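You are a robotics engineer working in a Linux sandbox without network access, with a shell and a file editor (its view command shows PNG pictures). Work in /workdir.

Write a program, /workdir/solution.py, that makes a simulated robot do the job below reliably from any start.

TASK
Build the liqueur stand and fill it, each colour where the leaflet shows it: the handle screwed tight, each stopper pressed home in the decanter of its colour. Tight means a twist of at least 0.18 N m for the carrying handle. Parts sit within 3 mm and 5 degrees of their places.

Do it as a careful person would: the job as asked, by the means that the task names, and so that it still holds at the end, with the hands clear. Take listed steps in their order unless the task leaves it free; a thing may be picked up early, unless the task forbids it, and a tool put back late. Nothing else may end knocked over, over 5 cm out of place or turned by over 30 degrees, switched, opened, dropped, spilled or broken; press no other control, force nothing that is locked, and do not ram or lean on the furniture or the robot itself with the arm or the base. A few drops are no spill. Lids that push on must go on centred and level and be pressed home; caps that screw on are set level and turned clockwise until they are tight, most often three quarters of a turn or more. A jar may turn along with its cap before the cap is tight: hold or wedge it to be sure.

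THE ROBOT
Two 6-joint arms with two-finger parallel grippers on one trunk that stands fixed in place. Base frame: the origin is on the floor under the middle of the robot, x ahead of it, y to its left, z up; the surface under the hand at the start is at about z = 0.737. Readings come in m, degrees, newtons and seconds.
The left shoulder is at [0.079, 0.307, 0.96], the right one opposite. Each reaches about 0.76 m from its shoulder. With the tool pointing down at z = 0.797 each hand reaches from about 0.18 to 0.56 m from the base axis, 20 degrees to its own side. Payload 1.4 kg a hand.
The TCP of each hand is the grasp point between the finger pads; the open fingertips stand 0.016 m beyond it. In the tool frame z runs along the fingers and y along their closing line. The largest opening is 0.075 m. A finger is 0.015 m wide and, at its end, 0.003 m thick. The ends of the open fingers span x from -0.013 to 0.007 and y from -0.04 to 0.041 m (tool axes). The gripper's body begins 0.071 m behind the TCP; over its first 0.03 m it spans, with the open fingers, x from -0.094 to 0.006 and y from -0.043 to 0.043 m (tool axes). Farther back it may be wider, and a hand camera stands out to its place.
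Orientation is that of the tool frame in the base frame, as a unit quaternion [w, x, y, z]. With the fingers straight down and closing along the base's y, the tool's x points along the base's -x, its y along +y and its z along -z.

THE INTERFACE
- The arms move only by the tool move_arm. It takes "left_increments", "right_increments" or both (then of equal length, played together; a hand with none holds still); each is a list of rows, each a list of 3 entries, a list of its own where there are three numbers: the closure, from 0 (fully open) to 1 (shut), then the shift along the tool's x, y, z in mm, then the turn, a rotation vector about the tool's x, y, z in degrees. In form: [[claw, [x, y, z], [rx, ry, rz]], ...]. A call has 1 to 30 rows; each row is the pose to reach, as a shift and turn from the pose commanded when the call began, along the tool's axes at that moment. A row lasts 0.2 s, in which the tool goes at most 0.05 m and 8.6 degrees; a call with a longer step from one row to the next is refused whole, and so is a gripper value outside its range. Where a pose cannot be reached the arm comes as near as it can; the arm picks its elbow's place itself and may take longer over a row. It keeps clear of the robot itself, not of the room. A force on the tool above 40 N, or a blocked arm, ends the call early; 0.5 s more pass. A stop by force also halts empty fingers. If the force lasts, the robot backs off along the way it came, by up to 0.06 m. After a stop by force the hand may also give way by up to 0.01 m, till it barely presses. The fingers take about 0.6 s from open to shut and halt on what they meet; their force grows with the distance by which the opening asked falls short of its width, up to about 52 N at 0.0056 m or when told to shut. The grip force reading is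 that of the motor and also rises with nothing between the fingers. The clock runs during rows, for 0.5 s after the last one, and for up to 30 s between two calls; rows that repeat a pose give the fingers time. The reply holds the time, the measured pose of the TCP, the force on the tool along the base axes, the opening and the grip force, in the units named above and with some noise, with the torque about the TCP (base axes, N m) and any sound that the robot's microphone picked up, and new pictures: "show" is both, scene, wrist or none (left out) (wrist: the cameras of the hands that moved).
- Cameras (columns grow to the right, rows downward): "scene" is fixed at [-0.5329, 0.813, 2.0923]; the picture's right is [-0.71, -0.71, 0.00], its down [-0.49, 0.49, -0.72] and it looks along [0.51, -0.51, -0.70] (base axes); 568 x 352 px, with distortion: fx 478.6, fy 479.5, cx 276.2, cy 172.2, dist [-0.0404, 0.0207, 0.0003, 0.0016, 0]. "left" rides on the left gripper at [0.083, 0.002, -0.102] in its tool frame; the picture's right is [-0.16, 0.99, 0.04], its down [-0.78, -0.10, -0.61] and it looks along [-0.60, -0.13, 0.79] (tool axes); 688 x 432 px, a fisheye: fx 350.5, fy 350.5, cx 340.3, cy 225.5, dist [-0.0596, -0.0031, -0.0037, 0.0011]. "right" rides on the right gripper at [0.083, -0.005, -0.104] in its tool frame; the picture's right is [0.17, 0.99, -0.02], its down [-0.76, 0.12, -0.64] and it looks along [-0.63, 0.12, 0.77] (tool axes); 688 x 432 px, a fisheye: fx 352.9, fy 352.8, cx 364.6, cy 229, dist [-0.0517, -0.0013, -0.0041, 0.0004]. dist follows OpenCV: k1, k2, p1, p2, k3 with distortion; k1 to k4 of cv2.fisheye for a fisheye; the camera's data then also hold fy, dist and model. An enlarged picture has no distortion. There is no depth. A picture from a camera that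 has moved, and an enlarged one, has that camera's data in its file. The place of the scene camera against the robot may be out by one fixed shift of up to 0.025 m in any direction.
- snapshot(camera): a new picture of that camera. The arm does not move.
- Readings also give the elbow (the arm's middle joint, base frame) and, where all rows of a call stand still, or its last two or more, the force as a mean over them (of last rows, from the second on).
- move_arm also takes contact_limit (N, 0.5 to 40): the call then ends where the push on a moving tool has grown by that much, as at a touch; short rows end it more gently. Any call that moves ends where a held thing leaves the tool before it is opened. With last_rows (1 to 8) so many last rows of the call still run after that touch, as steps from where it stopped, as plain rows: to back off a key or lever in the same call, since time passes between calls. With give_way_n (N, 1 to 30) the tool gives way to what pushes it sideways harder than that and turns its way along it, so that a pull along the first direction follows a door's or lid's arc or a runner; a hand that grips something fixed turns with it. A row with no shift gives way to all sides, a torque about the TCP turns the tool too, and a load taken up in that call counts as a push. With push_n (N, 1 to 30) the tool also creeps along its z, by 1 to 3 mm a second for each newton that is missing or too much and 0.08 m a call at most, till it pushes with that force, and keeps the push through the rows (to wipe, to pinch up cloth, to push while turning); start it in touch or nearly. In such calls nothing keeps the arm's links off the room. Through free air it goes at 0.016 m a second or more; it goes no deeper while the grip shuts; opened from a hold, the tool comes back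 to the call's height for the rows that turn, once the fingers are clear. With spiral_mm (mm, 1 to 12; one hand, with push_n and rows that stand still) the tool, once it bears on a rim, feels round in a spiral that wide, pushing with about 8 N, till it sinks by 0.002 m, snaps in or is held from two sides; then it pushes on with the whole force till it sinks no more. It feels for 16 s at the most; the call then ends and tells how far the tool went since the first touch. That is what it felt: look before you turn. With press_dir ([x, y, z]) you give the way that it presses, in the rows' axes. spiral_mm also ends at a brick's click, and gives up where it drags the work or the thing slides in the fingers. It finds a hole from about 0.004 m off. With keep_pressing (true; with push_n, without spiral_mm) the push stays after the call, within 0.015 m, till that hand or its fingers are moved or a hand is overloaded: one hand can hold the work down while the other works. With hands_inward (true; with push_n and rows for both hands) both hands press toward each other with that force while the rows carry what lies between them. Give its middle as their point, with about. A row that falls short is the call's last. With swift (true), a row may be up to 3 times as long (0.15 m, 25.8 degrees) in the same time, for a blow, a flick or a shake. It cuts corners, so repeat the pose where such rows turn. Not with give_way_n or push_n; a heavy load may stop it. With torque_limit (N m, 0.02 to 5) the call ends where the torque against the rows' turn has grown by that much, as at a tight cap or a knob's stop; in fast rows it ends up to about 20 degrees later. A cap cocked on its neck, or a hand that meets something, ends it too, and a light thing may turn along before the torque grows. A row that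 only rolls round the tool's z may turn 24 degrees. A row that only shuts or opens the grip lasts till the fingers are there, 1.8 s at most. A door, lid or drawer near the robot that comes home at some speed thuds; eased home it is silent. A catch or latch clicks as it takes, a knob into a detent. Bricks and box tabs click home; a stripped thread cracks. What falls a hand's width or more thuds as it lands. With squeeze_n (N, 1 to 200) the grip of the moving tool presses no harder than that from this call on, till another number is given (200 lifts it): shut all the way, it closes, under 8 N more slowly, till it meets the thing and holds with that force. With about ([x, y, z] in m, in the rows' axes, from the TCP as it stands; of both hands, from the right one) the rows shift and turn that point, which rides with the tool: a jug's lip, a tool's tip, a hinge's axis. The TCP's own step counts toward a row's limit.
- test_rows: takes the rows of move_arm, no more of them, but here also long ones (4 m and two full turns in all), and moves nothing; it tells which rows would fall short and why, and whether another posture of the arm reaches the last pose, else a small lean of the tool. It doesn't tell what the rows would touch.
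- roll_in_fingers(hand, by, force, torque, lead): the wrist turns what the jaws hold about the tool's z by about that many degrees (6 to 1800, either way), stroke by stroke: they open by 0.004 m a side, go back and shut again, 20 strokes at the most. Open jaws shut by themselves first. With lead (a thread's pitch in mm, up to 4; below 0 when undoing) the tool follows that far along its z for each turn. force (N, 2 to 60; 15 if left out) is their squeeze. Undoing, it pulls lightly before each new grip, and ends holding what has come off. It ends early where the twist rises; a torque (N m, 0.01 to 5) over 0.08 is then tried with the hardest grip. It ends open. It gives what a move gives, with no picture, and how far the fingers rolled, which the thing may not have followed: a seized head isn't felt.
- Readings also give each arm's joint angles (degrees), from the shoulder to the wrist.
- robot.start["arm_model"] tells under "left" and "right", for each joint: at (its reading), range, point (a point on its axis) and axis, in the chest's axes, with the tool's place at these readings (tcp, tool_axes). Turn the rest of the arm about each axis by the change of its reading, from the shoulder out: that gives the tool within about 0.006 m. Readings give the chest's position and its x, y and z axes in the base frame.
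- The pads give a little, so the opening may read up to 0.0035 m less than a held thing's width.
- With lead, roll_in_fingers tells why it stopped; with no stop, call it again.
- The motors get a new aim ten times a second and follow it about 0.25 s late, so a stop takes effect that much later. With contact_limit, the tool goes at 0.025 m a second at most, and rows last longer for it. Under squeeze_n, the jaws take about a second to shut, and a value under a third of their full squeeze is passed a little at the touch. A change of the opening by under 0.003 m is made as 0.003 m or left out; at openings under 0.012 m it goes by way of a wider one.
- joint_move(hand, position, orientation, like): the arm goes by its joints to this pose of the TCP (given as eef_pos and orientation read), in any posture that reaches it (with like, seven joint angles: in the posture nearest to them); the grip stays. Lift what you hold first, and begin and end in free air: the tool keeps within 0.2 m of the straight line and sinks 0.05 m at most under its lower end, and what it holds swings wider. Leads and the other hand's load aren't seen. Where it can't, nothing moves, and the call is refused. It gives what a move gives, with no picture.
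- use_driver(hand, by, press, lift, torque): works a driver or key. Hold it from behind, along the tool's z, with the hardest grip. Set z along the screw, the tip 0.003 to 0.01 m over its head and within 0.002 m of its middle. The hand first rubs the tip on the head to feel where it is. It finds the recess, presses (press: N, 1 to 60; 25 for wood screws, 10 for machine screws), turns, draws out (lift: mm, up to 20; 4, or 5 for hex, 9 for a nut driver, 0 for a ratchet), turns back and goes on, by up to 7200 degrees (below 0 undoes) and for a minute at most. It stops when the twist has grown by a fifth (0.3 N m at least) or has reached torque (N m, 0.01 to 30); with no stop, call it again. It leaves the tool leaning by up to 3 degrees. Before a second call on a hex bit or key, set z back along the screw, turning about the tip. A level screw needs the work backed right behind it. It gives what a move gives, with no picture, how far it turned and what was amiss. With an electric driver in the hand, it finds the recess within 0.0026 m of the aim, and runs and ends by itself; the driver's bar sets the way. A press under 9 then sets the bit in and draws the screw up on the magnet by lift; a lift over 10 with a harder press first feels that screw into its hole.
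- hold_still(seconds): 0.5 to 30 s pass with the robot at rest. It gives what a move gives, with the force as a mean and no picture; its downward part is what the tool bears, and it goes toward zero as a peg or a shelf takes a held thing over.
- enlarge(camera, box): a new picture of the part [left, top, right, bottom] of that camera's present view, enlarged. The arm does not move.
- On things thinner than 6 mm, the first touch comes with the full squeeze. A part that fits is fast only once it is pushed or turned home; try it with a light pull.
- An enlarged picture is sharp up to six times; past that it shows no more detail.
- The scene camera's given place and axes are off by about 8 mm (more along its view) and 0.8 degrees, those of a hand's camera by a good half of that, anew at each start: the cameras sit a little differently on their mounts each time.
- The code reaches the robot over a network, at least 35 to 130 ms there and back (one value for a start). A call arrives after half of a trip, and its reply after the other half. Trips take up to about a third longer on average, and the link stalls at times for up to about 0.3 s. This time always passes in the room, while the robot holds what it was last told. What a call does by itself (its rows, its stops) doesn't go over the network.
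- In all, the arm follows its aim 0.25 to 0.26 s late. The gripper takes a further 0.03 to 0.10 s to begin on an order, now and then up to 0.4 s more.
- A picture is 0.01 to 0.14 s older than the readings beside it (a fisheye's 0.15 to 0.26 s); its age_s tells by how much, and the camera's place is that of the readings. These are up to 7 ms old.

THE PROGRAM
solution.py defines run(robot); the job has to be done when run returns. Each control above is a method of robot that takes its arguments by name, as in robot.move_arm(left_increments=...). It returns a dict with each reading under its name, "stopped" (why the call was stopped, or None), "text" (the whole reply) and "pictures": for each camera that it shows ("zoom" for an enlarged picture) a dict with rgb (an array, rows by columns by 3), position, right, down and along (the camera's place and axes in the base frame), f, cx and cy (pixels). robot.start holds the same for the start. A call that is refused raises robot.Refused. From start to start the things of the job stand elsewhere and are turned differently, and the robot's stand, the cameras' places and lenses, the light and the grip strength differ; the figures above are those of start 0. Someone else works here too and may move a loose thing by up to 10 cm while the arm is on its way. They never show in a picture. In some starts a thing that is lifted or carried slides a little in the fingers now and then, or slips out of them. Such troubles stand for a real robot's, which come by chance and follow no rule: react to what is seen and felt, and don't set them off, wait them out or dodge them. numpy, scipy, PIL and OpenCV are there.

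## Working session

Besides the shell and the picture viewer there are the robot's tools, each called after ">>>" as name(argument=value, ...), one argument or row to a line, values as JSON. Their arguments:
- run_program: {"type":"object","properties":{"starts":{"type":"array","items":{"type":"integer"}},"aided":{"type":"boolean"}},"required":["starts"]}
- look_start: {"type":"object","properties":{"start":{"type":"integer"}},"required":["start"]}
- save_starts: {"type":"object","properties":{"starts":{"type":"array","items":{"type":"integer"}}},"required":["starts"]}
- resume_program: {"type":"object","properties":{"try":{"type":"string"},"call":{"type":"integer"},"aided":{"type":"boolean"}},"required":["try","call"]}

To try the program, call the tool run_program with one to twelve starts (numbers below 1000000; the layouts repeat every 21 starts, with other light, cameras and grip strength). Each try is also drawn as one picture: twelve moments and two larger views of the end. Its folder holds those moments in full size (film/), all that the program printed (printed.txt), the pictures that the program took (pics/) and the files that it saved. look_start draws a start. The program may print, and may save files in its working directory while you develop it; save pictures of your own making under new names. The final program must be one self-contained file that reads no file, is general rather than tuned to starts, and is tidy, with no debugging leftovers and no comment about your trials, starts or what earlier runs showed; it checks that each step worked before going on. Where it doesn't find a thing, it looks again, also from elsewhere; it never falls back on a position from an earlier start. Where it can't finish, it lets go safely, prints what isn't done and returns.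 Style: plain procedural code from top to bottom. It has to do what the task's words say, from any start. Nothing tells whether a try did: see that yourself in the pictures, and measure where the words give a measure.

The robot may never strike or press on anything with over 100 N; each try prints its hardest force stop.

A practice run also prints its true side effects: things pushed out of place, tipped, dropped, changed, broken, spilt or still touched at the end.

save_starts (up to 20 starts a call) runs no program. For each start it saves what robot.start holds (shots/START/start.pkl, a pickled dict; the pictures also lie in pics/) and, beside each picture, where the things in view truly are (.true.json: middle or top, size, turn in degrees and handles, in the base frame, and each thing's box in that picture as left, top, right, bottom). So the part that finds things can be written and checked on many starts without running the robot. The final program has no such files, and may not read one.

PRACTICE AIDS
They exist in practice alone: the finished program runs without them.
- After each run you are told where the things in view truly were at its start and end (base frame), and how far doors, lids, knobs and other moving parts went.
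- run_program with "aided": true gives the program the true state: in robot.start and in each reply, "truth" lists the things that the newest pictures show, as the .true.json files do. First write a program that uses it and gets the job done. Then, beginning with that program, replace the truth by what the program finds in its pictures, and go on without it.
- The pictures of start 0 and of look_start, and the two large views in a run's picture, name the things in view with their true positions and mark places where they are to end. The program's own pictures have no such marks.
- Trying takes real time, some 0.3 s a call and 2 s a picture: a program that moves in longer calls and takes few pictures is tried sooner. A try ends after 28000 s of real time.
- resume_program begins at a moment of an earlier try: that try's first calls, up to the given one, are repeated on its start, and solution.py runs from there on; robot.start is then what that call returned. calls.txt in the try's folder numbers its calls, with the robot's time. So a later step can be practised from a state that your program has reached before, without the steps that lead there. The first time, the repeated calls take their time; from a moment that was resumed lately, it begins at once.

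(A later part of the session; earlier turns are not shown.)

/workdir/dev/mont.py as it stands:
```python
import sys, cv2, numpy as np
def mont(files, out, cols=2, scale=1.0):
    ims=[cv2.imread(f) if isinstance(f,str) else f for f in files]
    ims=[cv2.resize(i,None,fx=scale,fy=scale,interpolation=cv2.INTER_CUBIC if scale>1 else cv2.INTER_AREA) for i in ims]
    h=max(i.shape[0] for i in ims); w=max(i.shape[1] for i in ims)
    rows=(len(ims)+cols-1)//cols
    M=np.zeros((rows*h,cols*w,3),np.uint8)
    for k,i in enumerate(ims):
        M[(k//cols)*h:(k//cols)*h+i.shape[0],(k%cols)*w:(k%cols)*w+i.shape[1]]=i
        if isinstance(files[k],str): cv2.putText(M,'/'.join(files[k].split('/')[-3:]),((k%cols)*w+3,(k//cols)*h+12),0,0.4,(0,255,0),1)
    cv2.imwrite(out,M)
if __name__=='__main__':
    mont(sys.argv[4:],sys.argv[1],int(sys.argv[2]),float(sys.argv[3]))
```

View /workdir/v/layout.png

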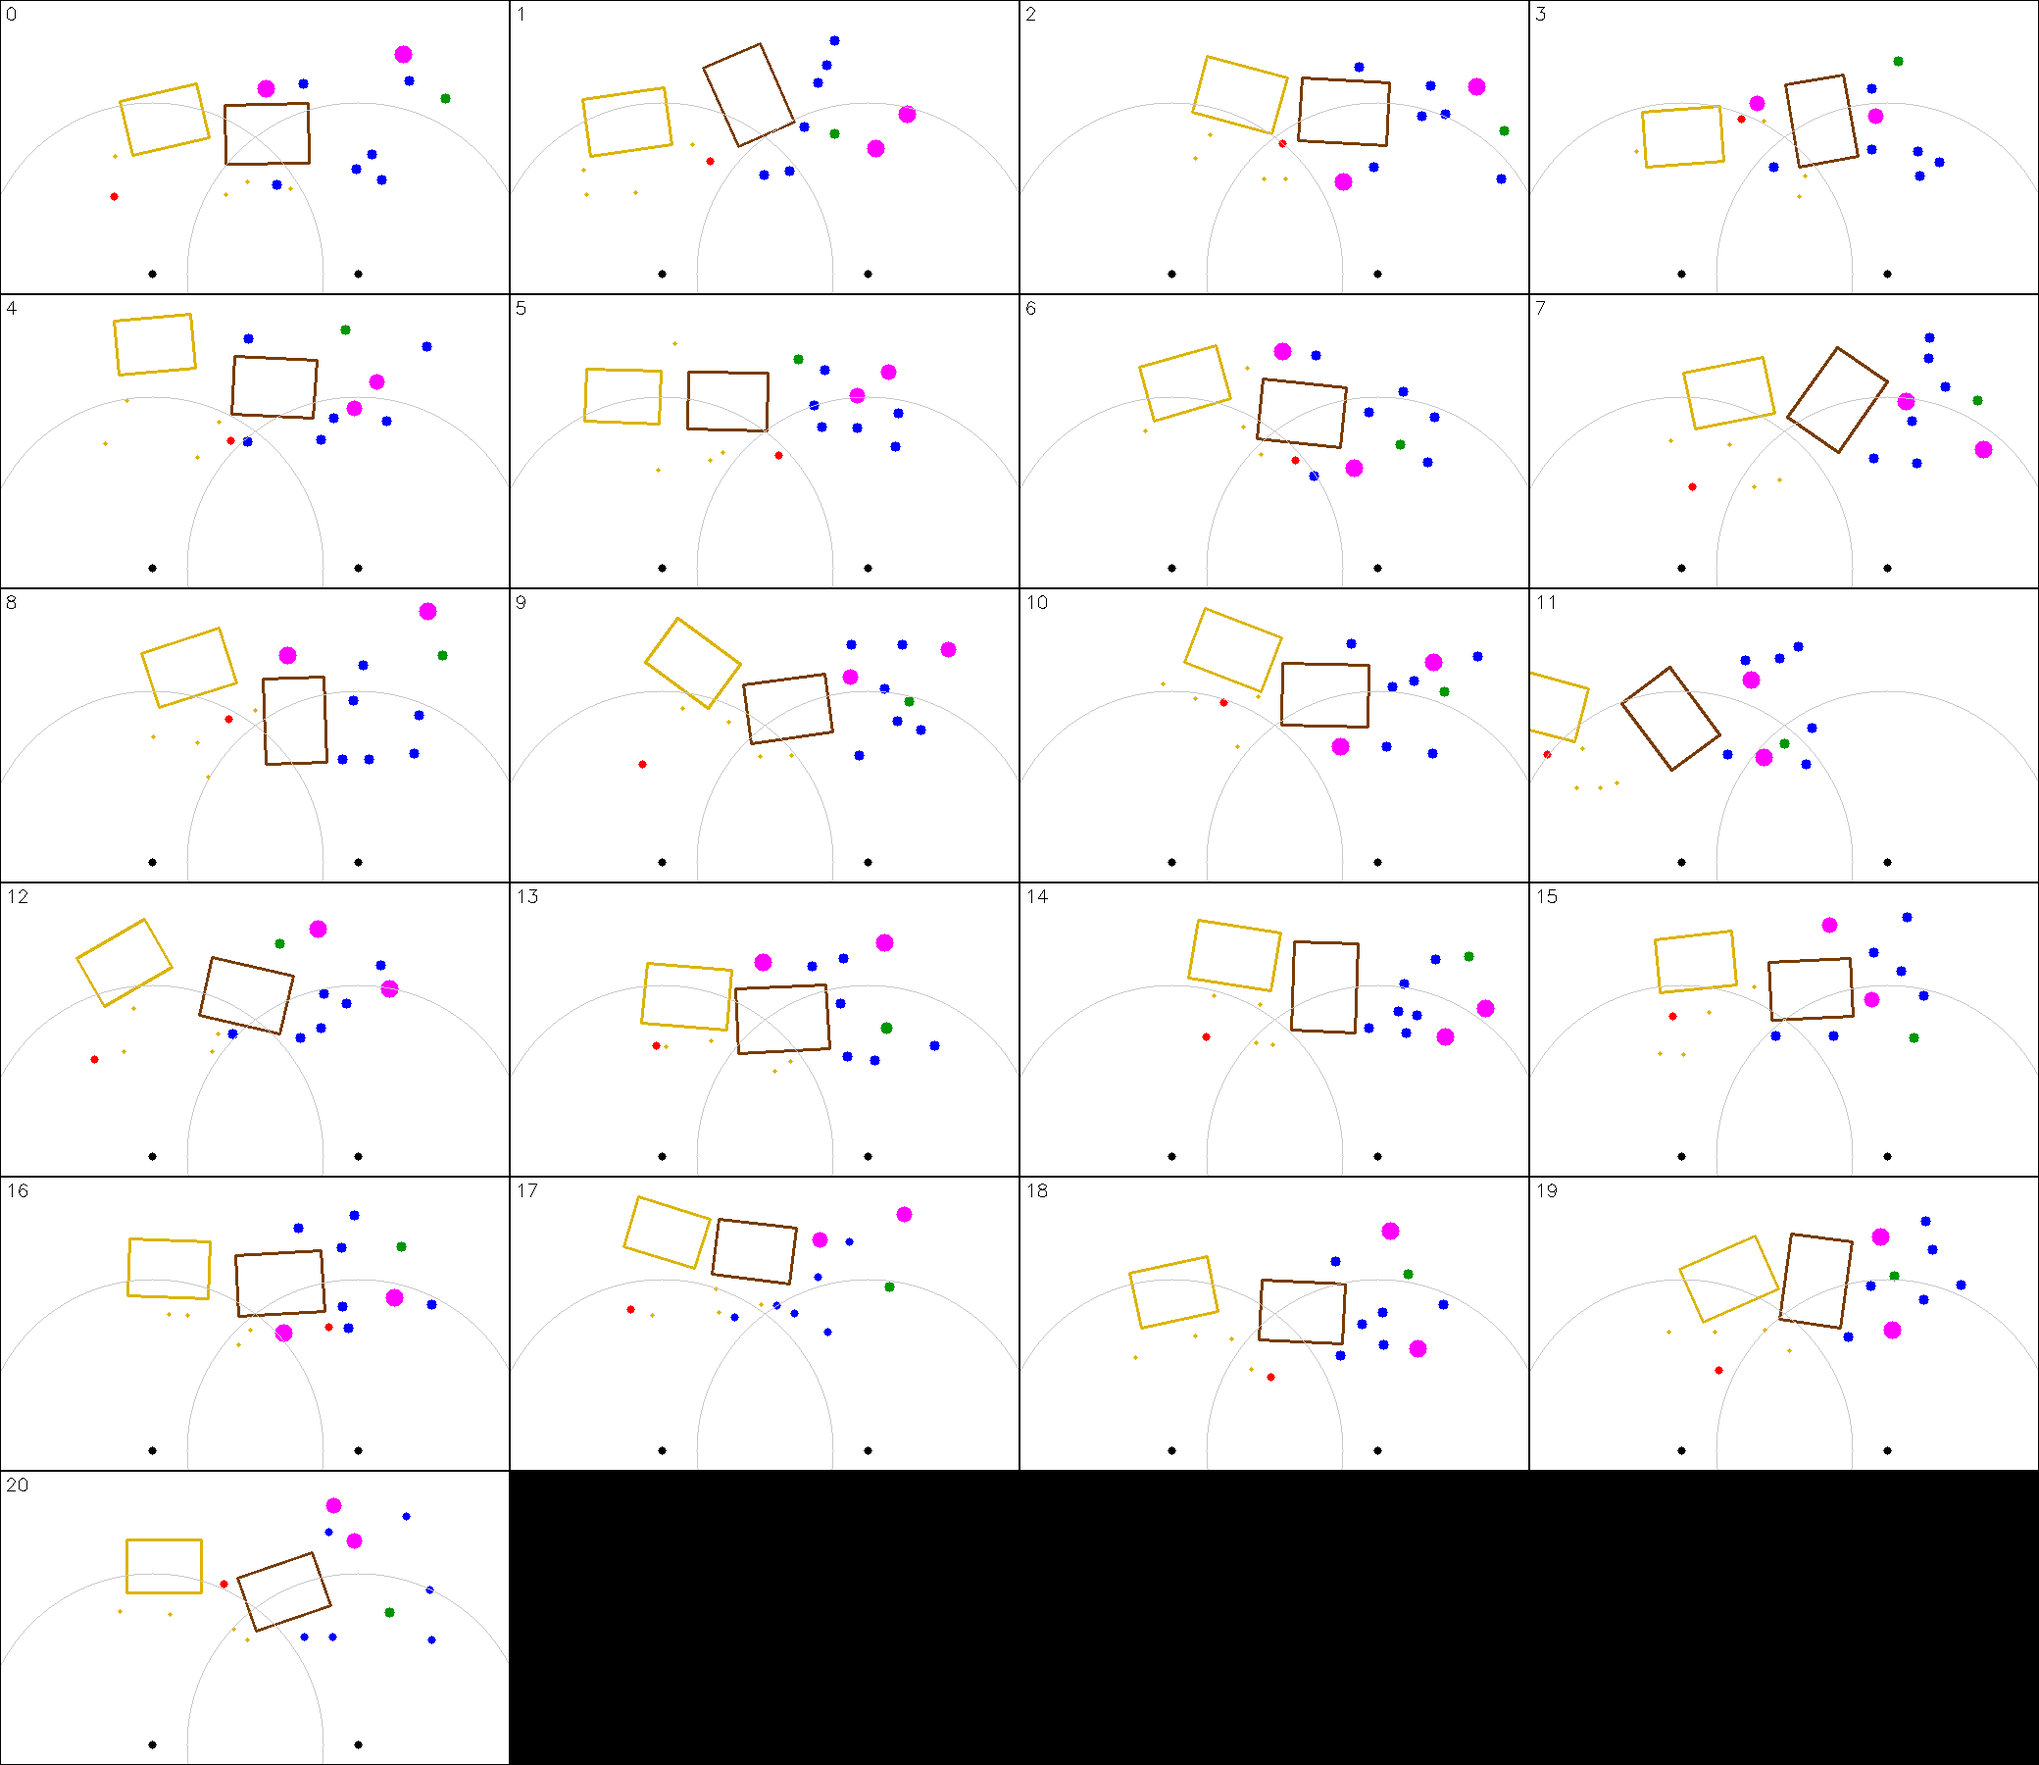

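```bash
cd /workdir; cat > solution.py <<'E'
import time
def run(robot):
    for cam, box in [('scene',[130,65,255,170]),('scene',[135,90,195,135]),('scene',[180,68,240,113]),('scene',[190,105,252,160]),('scene',[150,120,210,168]),
                     ('left',[340,35,430,100]),('left',[195,60,275,120]),('left',[355,160,435,220]),('left',[180,180,400,320]),
                     ('right',[85,195,175,265]),('right',[460,95,560,175]),('right',[380,150,600,305]),('right',[310,310,430,410])]:
        t=time.time()
        r=robot.enlarge(camera=cam, box=box)
        print(time.time()-t, r['text'][:300], {a:(b if a!='rgb' else b.shape) for a,b in r['pictures']['zoom'].items()})
    print(robot.start.get('truth'))
    print([a for a in dir(robot) if not a.startswith('_')])
E
```

```text
(no output)
```

>>> run_program(
  starts=[0],
  aided=true,
)

```text
start 0: the program ran to its end; ended at 1 s after 13 calls; force stops 0; side effects: none; picture: runs/003_start0/film.png
truly, at the start (base frame, m): liqueur stand base middle [0.467, -0.036, 0.771], turned -89.0 degrees; brass pillar middle [0.402, 0.407, 0.761], turned -72.0 degrees; brass pillar middle [0.289, 0.084, 0.761], turned 51.0 degrees; brass pillar middle [0.328, 0.021, 0.761], turned -171.0 degrees; brass pillar middle [0.307, -0.105, 0.761], turned -133.0 degrees; gallery plate middle [0.509, 0.263, 0.76], turned 103.0 degrees; opaline glass middle [0.408, -0.342, 0.765], turned 113.0 degrees; opaline glass middle [0.365, -0.295, 0.765], turned 34.0 degrees; opaline glass middle [0.621, -0.451, 0.765], turned -155.0 degrees; opaline glass middle [0.332, -0.371, 0.765], turned -56.0 degrees; opaline glass middle [0.613, -0.141, 0.765], turned 146.0 degrees; opaline glass middle [0.32, -0.063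, 0.765], turned -49.0 degrees; opaline decanter middle [0.699, -0.434, 0.796], turned 141.0 degrees; opaline decanter middle [0.598, -0.034, 0.796], turned 175.0 degrees; carrying handle middle [0.571, -0.555, 0.753], turned -87.0 degrees; stopper middle [0.283, 0.41, 0.75], turned -74.0 degrees
truly, at the end (base frame, m): liqueur stand base middle [0.467, -0.036, 0.771], turned -89.0 degrees; brass pillar middle [0.402, 0.407, 0.761], turned -72.0 degrees; brass pillar middle [0.289, 0.084, 0.761], turned 51.0 degrees; brass pillar middle [0.328, 0.021, 0.761], turned -171.0 degrees; brass pillar middle [0.307, -0.105, 0.761], turned -133.0 degrees; gallery plate middle [0.509, 0.263, 0.76], turned 103.0 degrees; opaline glass middle [0.408, -0.342, 0.765], turned 113.0 degrees; opaline glass middle [0.365, -0.295, 0.765], turned 34.0 degrees; opaline glass middle [0.621, -0.451, 0.765], turned -155.0 degrees; opaline glass middle [0.332, -0.371, 0.765], turned -56.0 degrees; opaline glass middle [0.613, -0.141, 0.765], turned 146.0 degrees; opaline glass middle [0.32, -0.063, 0.765], turned -49.0 degrees; opaline decanter middle [0.699, -0.434, 0.796], turned 141.0 degrees; opaline decanter middle [0.598, -0.034, 0.796], turned 175.0 degrees; carrying handle middle [0.571, -0.555, 0.753], turned -87.0 degrees; stopper middle [0.283, 0.41, 0.75], turned -74.0 degrees
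0.1141, 0.6448]), 'along': array([ 0.6333,  0.1227, -0.7642]), 'f': 1786.4, 'cx': 312.0, 'cy': -385.6, 'age_s': 0.201, 'rgb': (688, 688, 3)}
[{'name': 'liqueur stand base', 'centre': [0.467, -0.036, 0.771], 'size': [0.243, 0.173, 0.067], 'yaw': -89.0, 'tilt': 0, 'foot_top_z': [0.737, 0.804]}, {'name': 'brass pillar', 'centre': [0.402, 0.407, 0.761], 'size': [0.016, 0.016, 0.048], 'yaw': -72.0, 'tilt': 0, 'foot_top_z': [0.737, 0.785]}, {'name': 'brass pillar', 'centre': [0.289, 0.084, 0.761], 'size': [0.016, 0.016, 0.048], 'yaw': 51.0, 'tilt': 0, 'foot_top_z': [0.737, 0.785]}, {'name': 'brass pillar', 'centre': [0.328, 0.021, 0.761], 'size': [0.016, 0.016, 0.048], 'yaw': -171.0, 'tilt': 0, 'foot_top_z': [0.737, 0.785]}, {'name': 'brass pillar', 'centre': [0.307, -0.105, 0.761], 'size': [0.016, 0.016, 0.048], 'yaw': -133.0, 'tilt': 0, 'foot_top_z': [0.737, 0.785]}, {'name': 'gallery plate', 'centre': [0.509, 0.263, 0.76], 'size': [0.229, 0.161, 0.005], 'yaw': 103.0, 'tilt': 0, 'foot_top_z': [0.758, 0.763]}, {'name': 'opaline glass', 'centre': [0.408, -0.342, 0.765], 'size': [0.03, 0.03, 0.056], 'yaw': 113.0, 'tilt': 0, 'foot_top_z': [0.737, 0.793]}, {'name': 'opaline glass', 'centre': [0.365, -0.295, 0.765], 'size': [0.03, 0.03, 0.056], 'yaw': 34.0, 'tilt': 0, 'foot_top_z': [0.737, 0.793]}, {'name': 'opaline glass', 'centre': [0.621, -0.451, 0.765], 'size': [0.03, 0.03, 0.056], 'yaw': -155.0, 'tilt': 0, 'foot_top_z': [0.737, 0.793]}, {'name': 'opaline glass', 'centre': [0.332, -0.371, 0.765], 'size': [0.03, 0.03, 0.056], 'yaw': -56.0, 'tilt': 0, 'foot_top_z': [0.737, 0.793]}, {'name': 'opaline glass', 'centre': [0.613, -0.141, 0.765], 'size': [0.03, 0.03, 0.056], 'yaw': 146.0, 'tilt': 0, 'foot_top_z': [0.737, 0.793]}, {'name': 'opaline glass', 'centre': [0.32, -0.063, 0.765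], 'size': [0.03, 0.03, 0.056], 'yaw': -49.0, 'tilt': 0, 'foot_top_z': [0.737, 0.793]}, {'name': 'opaline decanter', 'centre': [0.699, -0.434, 0.796], 'size': [0.052, 0.052, 0.117], 'yaw': 141.0, 'tilt': 0, 'foot_top_z': [0.737, 0.855]}, {'name': 'opaline decanter', 'centre': [0.598, -0.034, 0.796], 'size': [0.052, 0.052, 0.117], 'yaw': 175.0, 'tilt': 0, 'foot_top_z': [0.737, 0.855]}, {'name': 'carrying handle', 'centre': [0.571, -0.555, 0.753], 'size': [0.032, 0.032, 0.118], 'yaw': -87.0, 'tilt': 90, 'foot_top_z': [0.737, 0.769]}, {'name': 'stopper', 'centre': [0.283, 0.41, 0.75], 'size': [0.025, 0.025, 0.038], 'yaw': -74.0, 'tilt': 90, 'foot_top_z': [0.737, 0.762]}]
['Refused', 'start']
```

```bash
cd /workdir; ls -R runs/003_start0; head -c 3000 runs/003_start0/printed.txt; cat runs/003_start0/calls.txt; python3 dev/mont.py v/a.png 3 1 $(ls runs/003_start0/pics/*zoom*.png | head -5);  python3 dev/mont.py v/b.png 3 1 $(ls runs/003_start0/pics/*zoom*.png | tail -8)
```

```text
runs/003_start0:
calls.txt
film
film.png
pics
printed.txt
solution.py

runs/003_start0/film:
00_0s.png
01_0s.png
02_0s.png
03_0s.png
04_0s.png
05_0s.png
06_1s.png
07_1s.png
08_1s.png
09_1s.png
10_1s.png
11_1s.png

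runs/003_start0/pics:
000_left.json
000_left.png
000_right.json
000_right.png
000_scene.json
000_scene.png
001_zoom.json
001_zoom.png
002_zoom.json
002_zoom.png
003_zoom.json
003_zoom.png
004_zoom.json
004_zoom.png
005_zoom.json
005_zoom.png
006_zoom.json
006_zoom.png
007_zoom.json
007_zoom.png
008_zoom.json
008_zoom.png
009_zoom.json
009_zoom.png
010_zoom.json
010_zoom.png
011_zoom.json
011_zoom.png
012_zoom.json
012_zoom.png
013_zoom.json
013_zoom.png
0.3600196838378906 3.32 times; it has an f, cx and cy of its own {'position': array([-0.5329,  0.813 ,  2.0923]), 'right': array([-0.7088, -0.7054,  0.    ]), 'down': array([-0.4911,  0.4935, -0.7178]), 'along': array([ 0.5063, -0.5088, -0.6963]), 'f': 1591.0, 'cx': 564.0, 'cy': 358.1, 'age_s': 0.108, 'rgb': (351, 568, 3)}
0.252185583114624 7.75 times; it has an f, cx and cy of its own {'position': array([-0.5329,  0.813 ,  2.0923]), 'right': array([-0.7088, -0.7054,  0.    ]), 'down': array([-0.4911,  0.4935, -0.7178]), 'along': array([ 0.5063, -0.5088, -0.6963]), 'f': 3707.6, 'cx': 1149.5, 'cy': 639.5, 'age_s': 0.111, 'rgb': (351, 568, 3)}
0.2307112216949463 7.76 times; it has an f, cx and cy of its own {'position': array([-0.5329,  0.813 ,  2.0923]), 'right': array([-0.7088, -0.7054,  0.    ]), 'down': array([-0.4911,  0.4935, -0.7178]), 'along': array([ 0.5063, -0.5088, -0.6963]), 'f': 3714.4, 'cx': 799.8, 'cy': 810.3, 'age_s': 0.114, 'rgb': (351, 568, 3)}
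0.24056696891784668 6.38 times; it has an f, cx and cy of its own {'position': array([-0.5329,  0.813 ,  2.0923]), 'right': array([-0.7088, -0.7054,  0.    ]), 'down': array([-0.4911,  0.4935, -0.7178]), 'along': array([ 0.5063, -0.5088, -0.6963]), 'f': 3052.4, 'cx': 636.7, 'cy': 428.9, 'age_s': 0.107, 'rgb': (351, 568, 3)}
0.23789405822753906 7.30 times; it has an f, cx and cy of its own {'position': array([-0.5329,  0.813 ,  2.0923]), 'right': array([-0.7088, -0.7054,  0.    ]), 'down': array([-0.4911,  0.4935, -0.7178]), 'along': array([ 0.5063, -0.5088, -0.6963]), 'f': 3495.9, 'cx': 989.0, 'cy': 381.9, 'age_s': 0.101, 'rgb': (351, 568, 3)}
0.5918200016021729 6.51 times; it has an f, cx and cy of its own {'position': array([0.2109, 0.4059, 1.0609]), 'right': array([ 0.1559,  0.9873, -0.0298]), 'down': array([ 0.7858, -0.1058,  0.6093]), 'along': array([ 0.5985, -0.1184, -0.7924]), 'f': 2281.4, 'cx': 1.9, 'cy': 1503.3, 'age_s': 0.167, 'rgb': (688, 688, 3)}
0.5288295745849609 6.55 times; it has an f, cx and cy of its own {'position': array([0.2109, 0.4059, 1.0609]), 'right': array([ 0.1559,  0.9873, -0.0298]), 'down': array([ 0.7858, -0.1058,  0.6093]), 'along': array([ 0.5985, -0.1184, -0.7924]), 'f': 2295.0, 'cx': 1138.0, 'cy': 1355.9, 'age_s': 0.17, 'rgb': (688, 688, 3)}
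0.5437195301055908 7.32 times; it has an f, cx and cy of its own {'position': array([0.2109, 0.4059, 1.0609]), 'right': array([ 0.1559,  0.9873, -0.0298]), 'down': array([ 0.7858, -0.1058,  0.6093]), 'along': array([ 0.5985, -0.1184, -0.7924]), 'f': 2566.5, 'cx': -72.4, 'cy': 614.5, 'age_s': 0.173, 'rgb': (688, 688, 3)}
0.6029984951019287 2.83 times; it has an f, cx and cy of its own {'position': array([0.2109, 0.4059, 1.0609]), 'right': array([ 0.1559,  0.9873, -0.0298]), 'down': array([ 0.7858, -0.1058,  0.6093]), 'along': array([ 0.5985, -0.1184, -0.7924]), 'f': 990.9, 'cx': 512.1, 'cy': 263.7, 'age_s': 0.153, 'rgb': (688, 688, 3)}
0.6291060447692871 4.09 times; it has an f, cx and cy of its own {'position': array([ 1 0.1 s enlarge
2 0.1 s enlarge
3 0.2 s enlarge
4 0.2 s enlarge
5 0.3 s enlarge
6 0.4 s enlarge
7 0.4 s enlarge
8 0.5 s enlarge
9 0.6 s enlarge
10 0.7 s enlarge
11 0.7 s enlarge
12 0.8 s enlarge
13 0.9 s enlarge
```

View /workdir/v/a.png

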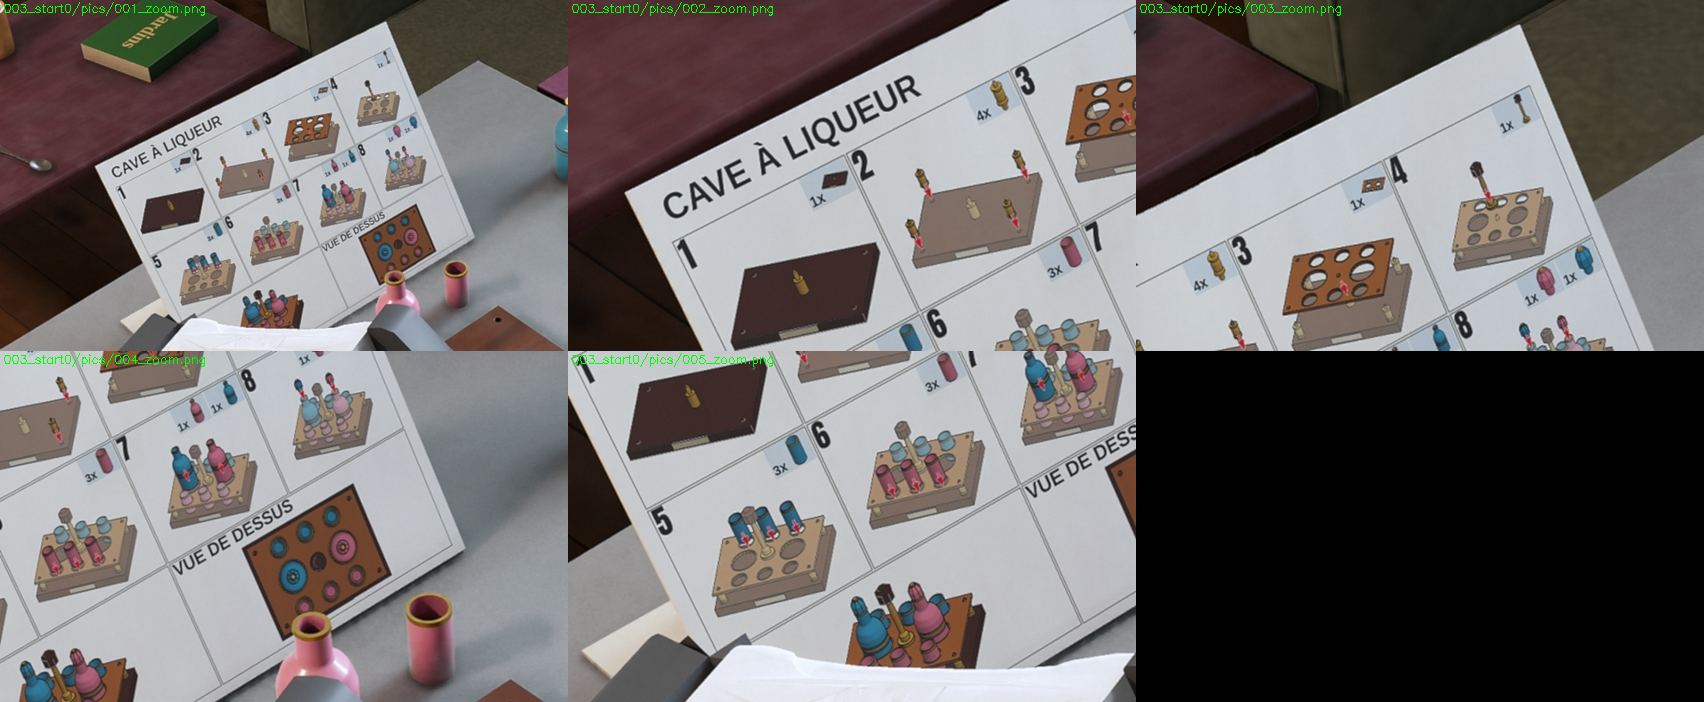

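View /workdir/v/b.png

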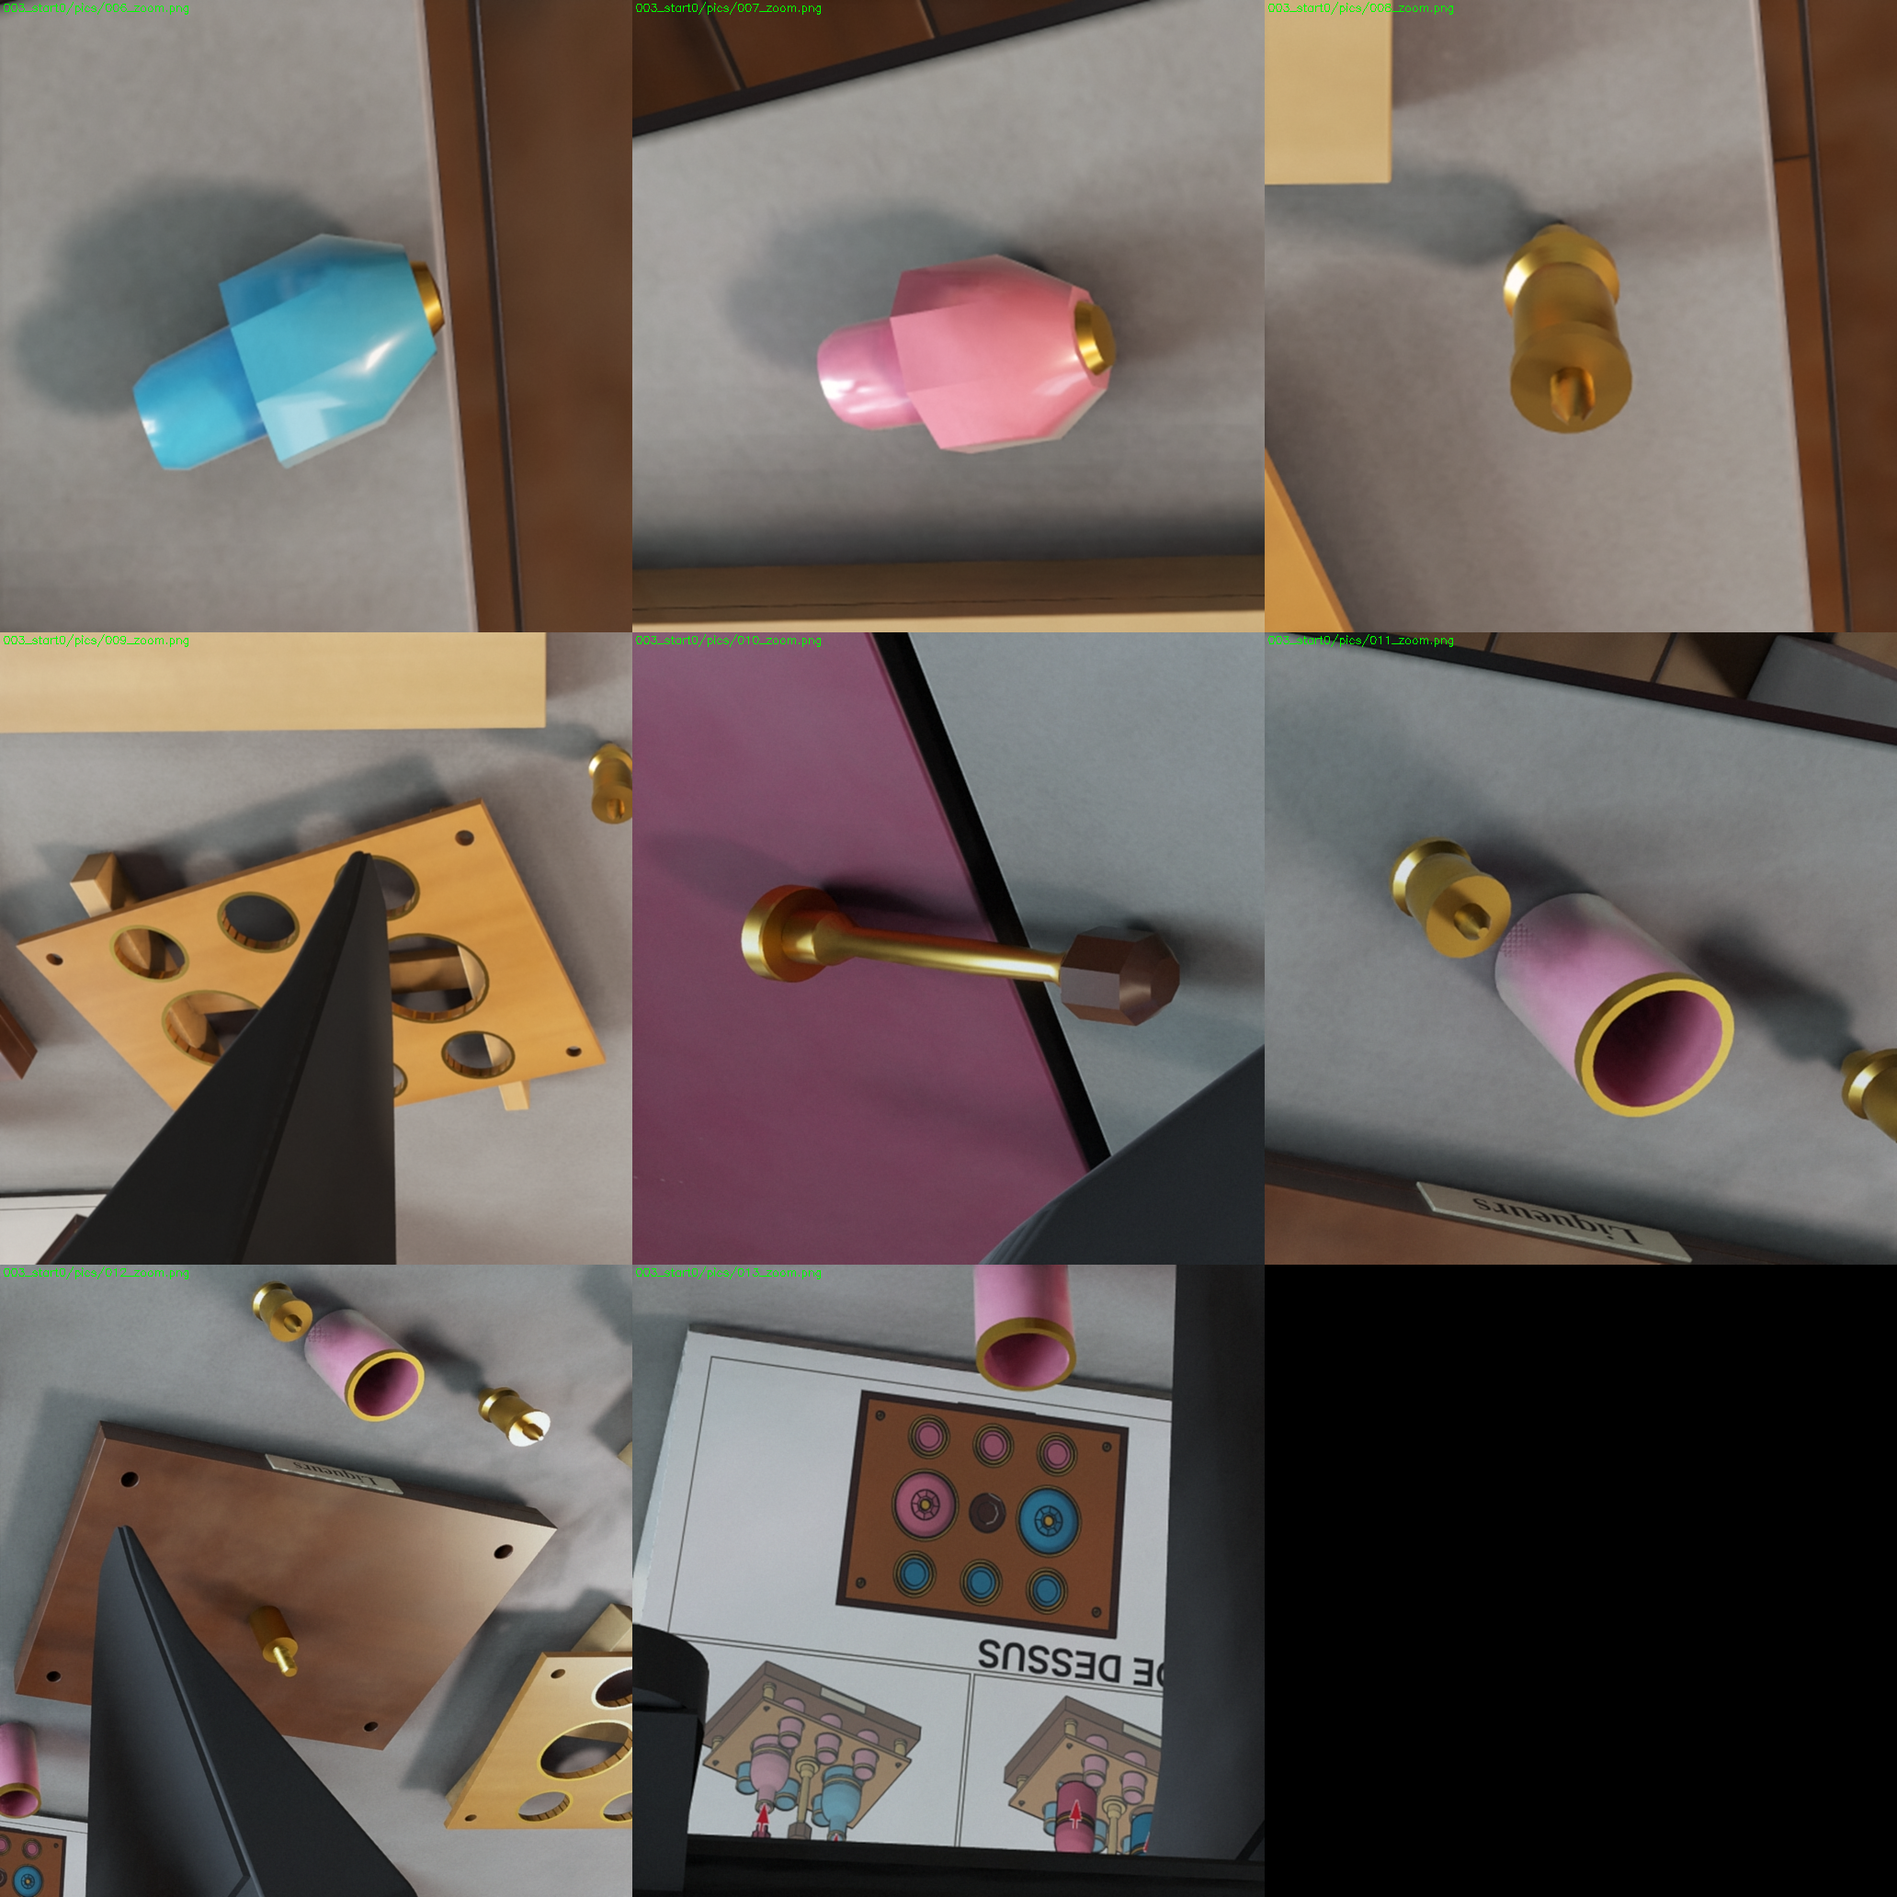

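```bash
cd /workdir; python3 dev/mont.py v/a.png 4 0.9 shots/{5,6,7,8,9,10,11,12,13,14,15,16,17,18,19,20}/pics/000_scene.png; python3 -c "
import pickle, numpy as np
np.set_printoptions(precision=3,suppress=True,linewidth=200)
from scipy.spatial.transform import Rotation as R
for i in range(21):
    s=pickle.load(open(f'shots/{i}/start.pkl','rb'))
    p=s['pictures']['scene']
    o=[]
    for h in ['left','right']:
        q=s[h+'_orientation'];M=R.from_quat(q[1:]+q[:1]).as_matrix();c=s['pictures'][h]
        o+=[M.T@(c['position']-s[h+'_eef_pos']),(M.T@c['along']).round(2)]
    print(i,p['position'].round(2),p['f'],*o,s['chest position'][2],s['pictures']['left']['rgb'].shape[:2],p['rgb'].shape[:2])
"
```

```text
0 [-0.53  0.81  2.09] 478.6 [ 0.085  0.001 -0.102] [-0.6  -0.13  0.79] [ 0.084 -0.006 -0.104] [-0.63  0.12  0.77] 0.9599 (432, 688) (352, 568)
1 [ 0.07 -0.52  1.64] 381.3 [ 0.089  0.005 -0.106] [-0.57 -0.05  0.82] [ 0.084 -0.007 -0.103] [-0.63  0.04  0.77] 0.96 (432, 688) (352, 568)
2 [-0.25 -1.07  1.68] 478.6 [ 0.085  0.011 -0.105] [-0.56 -0.09  0.82] [ 0.081 -0.004 -0.105] [-0.57  0.05  0.82] 0.96 (432, 688) (352, 568)
3 [ 0.25 -1.06  1.63] 473.9 [ 0.079  0.013 -0.105] [-0.6  -0.05  0.8 ] [ 0.084 -0.007 -0.107] [-0.65  0.13  0.75] 0.9602 (432, 688) (352, 568)
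4 [ 0.38 -0.8   1.49] 357.6 [ 0.085  0.012 -0.102] [-0.64 -0.1   0.76] [ 0.081 -0.009 -0.106] [-0.66  0.11  0.75] 0.96 (432, 688) (352, 568)
5 [0.25 0.73 1.51] 341.9 [ 0.085  0.005 -0.107] [-0.6  -0.04  0.8 ] [ 0.086 -0.01  -0.108] [-0.66  0.1   0.74] 0.9599 (432, 688) (352, 568)
6 [-0.02 -1.    1.59] 493.2 [ 0.079  0.007 -0.106] [-0.64 -0.09  0.76] [ 0.081 -0.003 -0.106] [-0.57  0.03  0.82] 0.9601 (432, 688) (352, 568)
7 [ 0.2  -0.92  1.47] 431.2 [ 0.087  0.011 -0.106] [-0.56 -0.03  0.83] [ 0.083 -0.006 -0.106] [-0.54  0.06  0.84] 0.96 (432, 688) (352, 568)
8 [ 0.37 -0.85  1.59] 385.4 [ 0.084  0.003 -0.106] [-0.56 -0.04  0.82] [ 0.078 -0.009 -0.102] [-0.61  0.09  0.79] 0.96 (432, 688) (352, 568)
9 [-0.12 -1.07  2.22] 473.9 [ 0.083  0.002 -0.106] [-0.58 -0.08  0.81] [ 0.08  -0.002 -0.104] [-0.56  0.03  0.83] 0.96 (432, 688) (352, 568)
10 [0.3  0.48 1.71] 401.2 [ 0.08   0.01  -0.104] [-0.64 -0.09  0.76] [ 0.081 -0.008 -0.103] [-0.62  0.03  0.78] 0.96 (432, 688) (352, 568)
11 [-0.02 -0.31  1.69] 444.7 [ 0.079  0.01  -0.104] [-0.66 -0.06  0.75] [ 0.081 -0.014 -0.105] [-0.57  0.11  0.82] 0.9601 (432, 688) (352, 568)
12 [0.32 0.83 1.45] 351.4 [ 0.084  0.004 -0.103] [-0.62 -0.1   0.77] [ 0.081 -0.005 -0.103] [-0.64  0.01  0.77] 0.96 (432, 688) (352, 568)
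13 [ 0.12 -1.07  1.63] 478.6 [ 0.081  0.012 -0.107] [-0.61 -0.03  0.79] [ 0.08  -0.012 -0.103] [-0.57  0.11  0.82] 0.9599 (432, 688) (352, 568)
14 [ 0.29 -0.9   1.5 ] 410.1 [ 0.077  0.011 -0.102] [-0.59 -0.09  0.8 ] [ 0.086 -0.007 -0.107] [-0.65 -0.    0.76] 0.96 (432, 688) (352, 568)
15 [ 0.39 -0.72  1.55] 395.0 [ 0.081  0.008 -0.102] [-0.58 -0.01  0.81] [ 0.085 -0.008 -0.108] [-0.63  0.09  0.77] 0.96 (432, 688) (352, 568)
16 [-0.29 -1.23  1.83] 478.6 [ 0.077  0.005 -0.102] [-0.61 -0.02  0.79] [ 0.078 -0.005 -0.102] [-0.64  0.02  0.77] 0.9601 (432, 688) (352, 568)
17 [0.14 0.94 1.65] 480.7 [ 0.086  0.013 -0.105] [-0.56 -0.01  0.83] [ 0.08  -0.006 -0.103] [-0.6   0.09  0.79] 0.9601 (432, 688) (352, 568)
18 [-0.18 -1.24  1.94] 498.1 [ 0.084  0.011 -0.108] [-0.6  -0.03  0.8 ] [ 0.086 -0.014 -0.107] [-0.68  0.01  0.74] 0.96 (432, 688) (352, 568)
19 [ 0.41 -0.78  1.54] 344.3 [ 0.079  0.005 -0.105] [-0.54 -0.07  0.84] [ 0.08  -0.013 -0.106] [-0.61  0.09  0.79] 0.9601 (432, 688) (352, 568)
20 [ 0.11 -0.94  1.8 ] 483.4 [ 0.076  0.011 -0.103] [-0.63 -0.01  0.78] [ 0.086 -0.012 -0.105] [-0.65  0.04  0.76] 0.9601 (432, 688) (352, 568)
```

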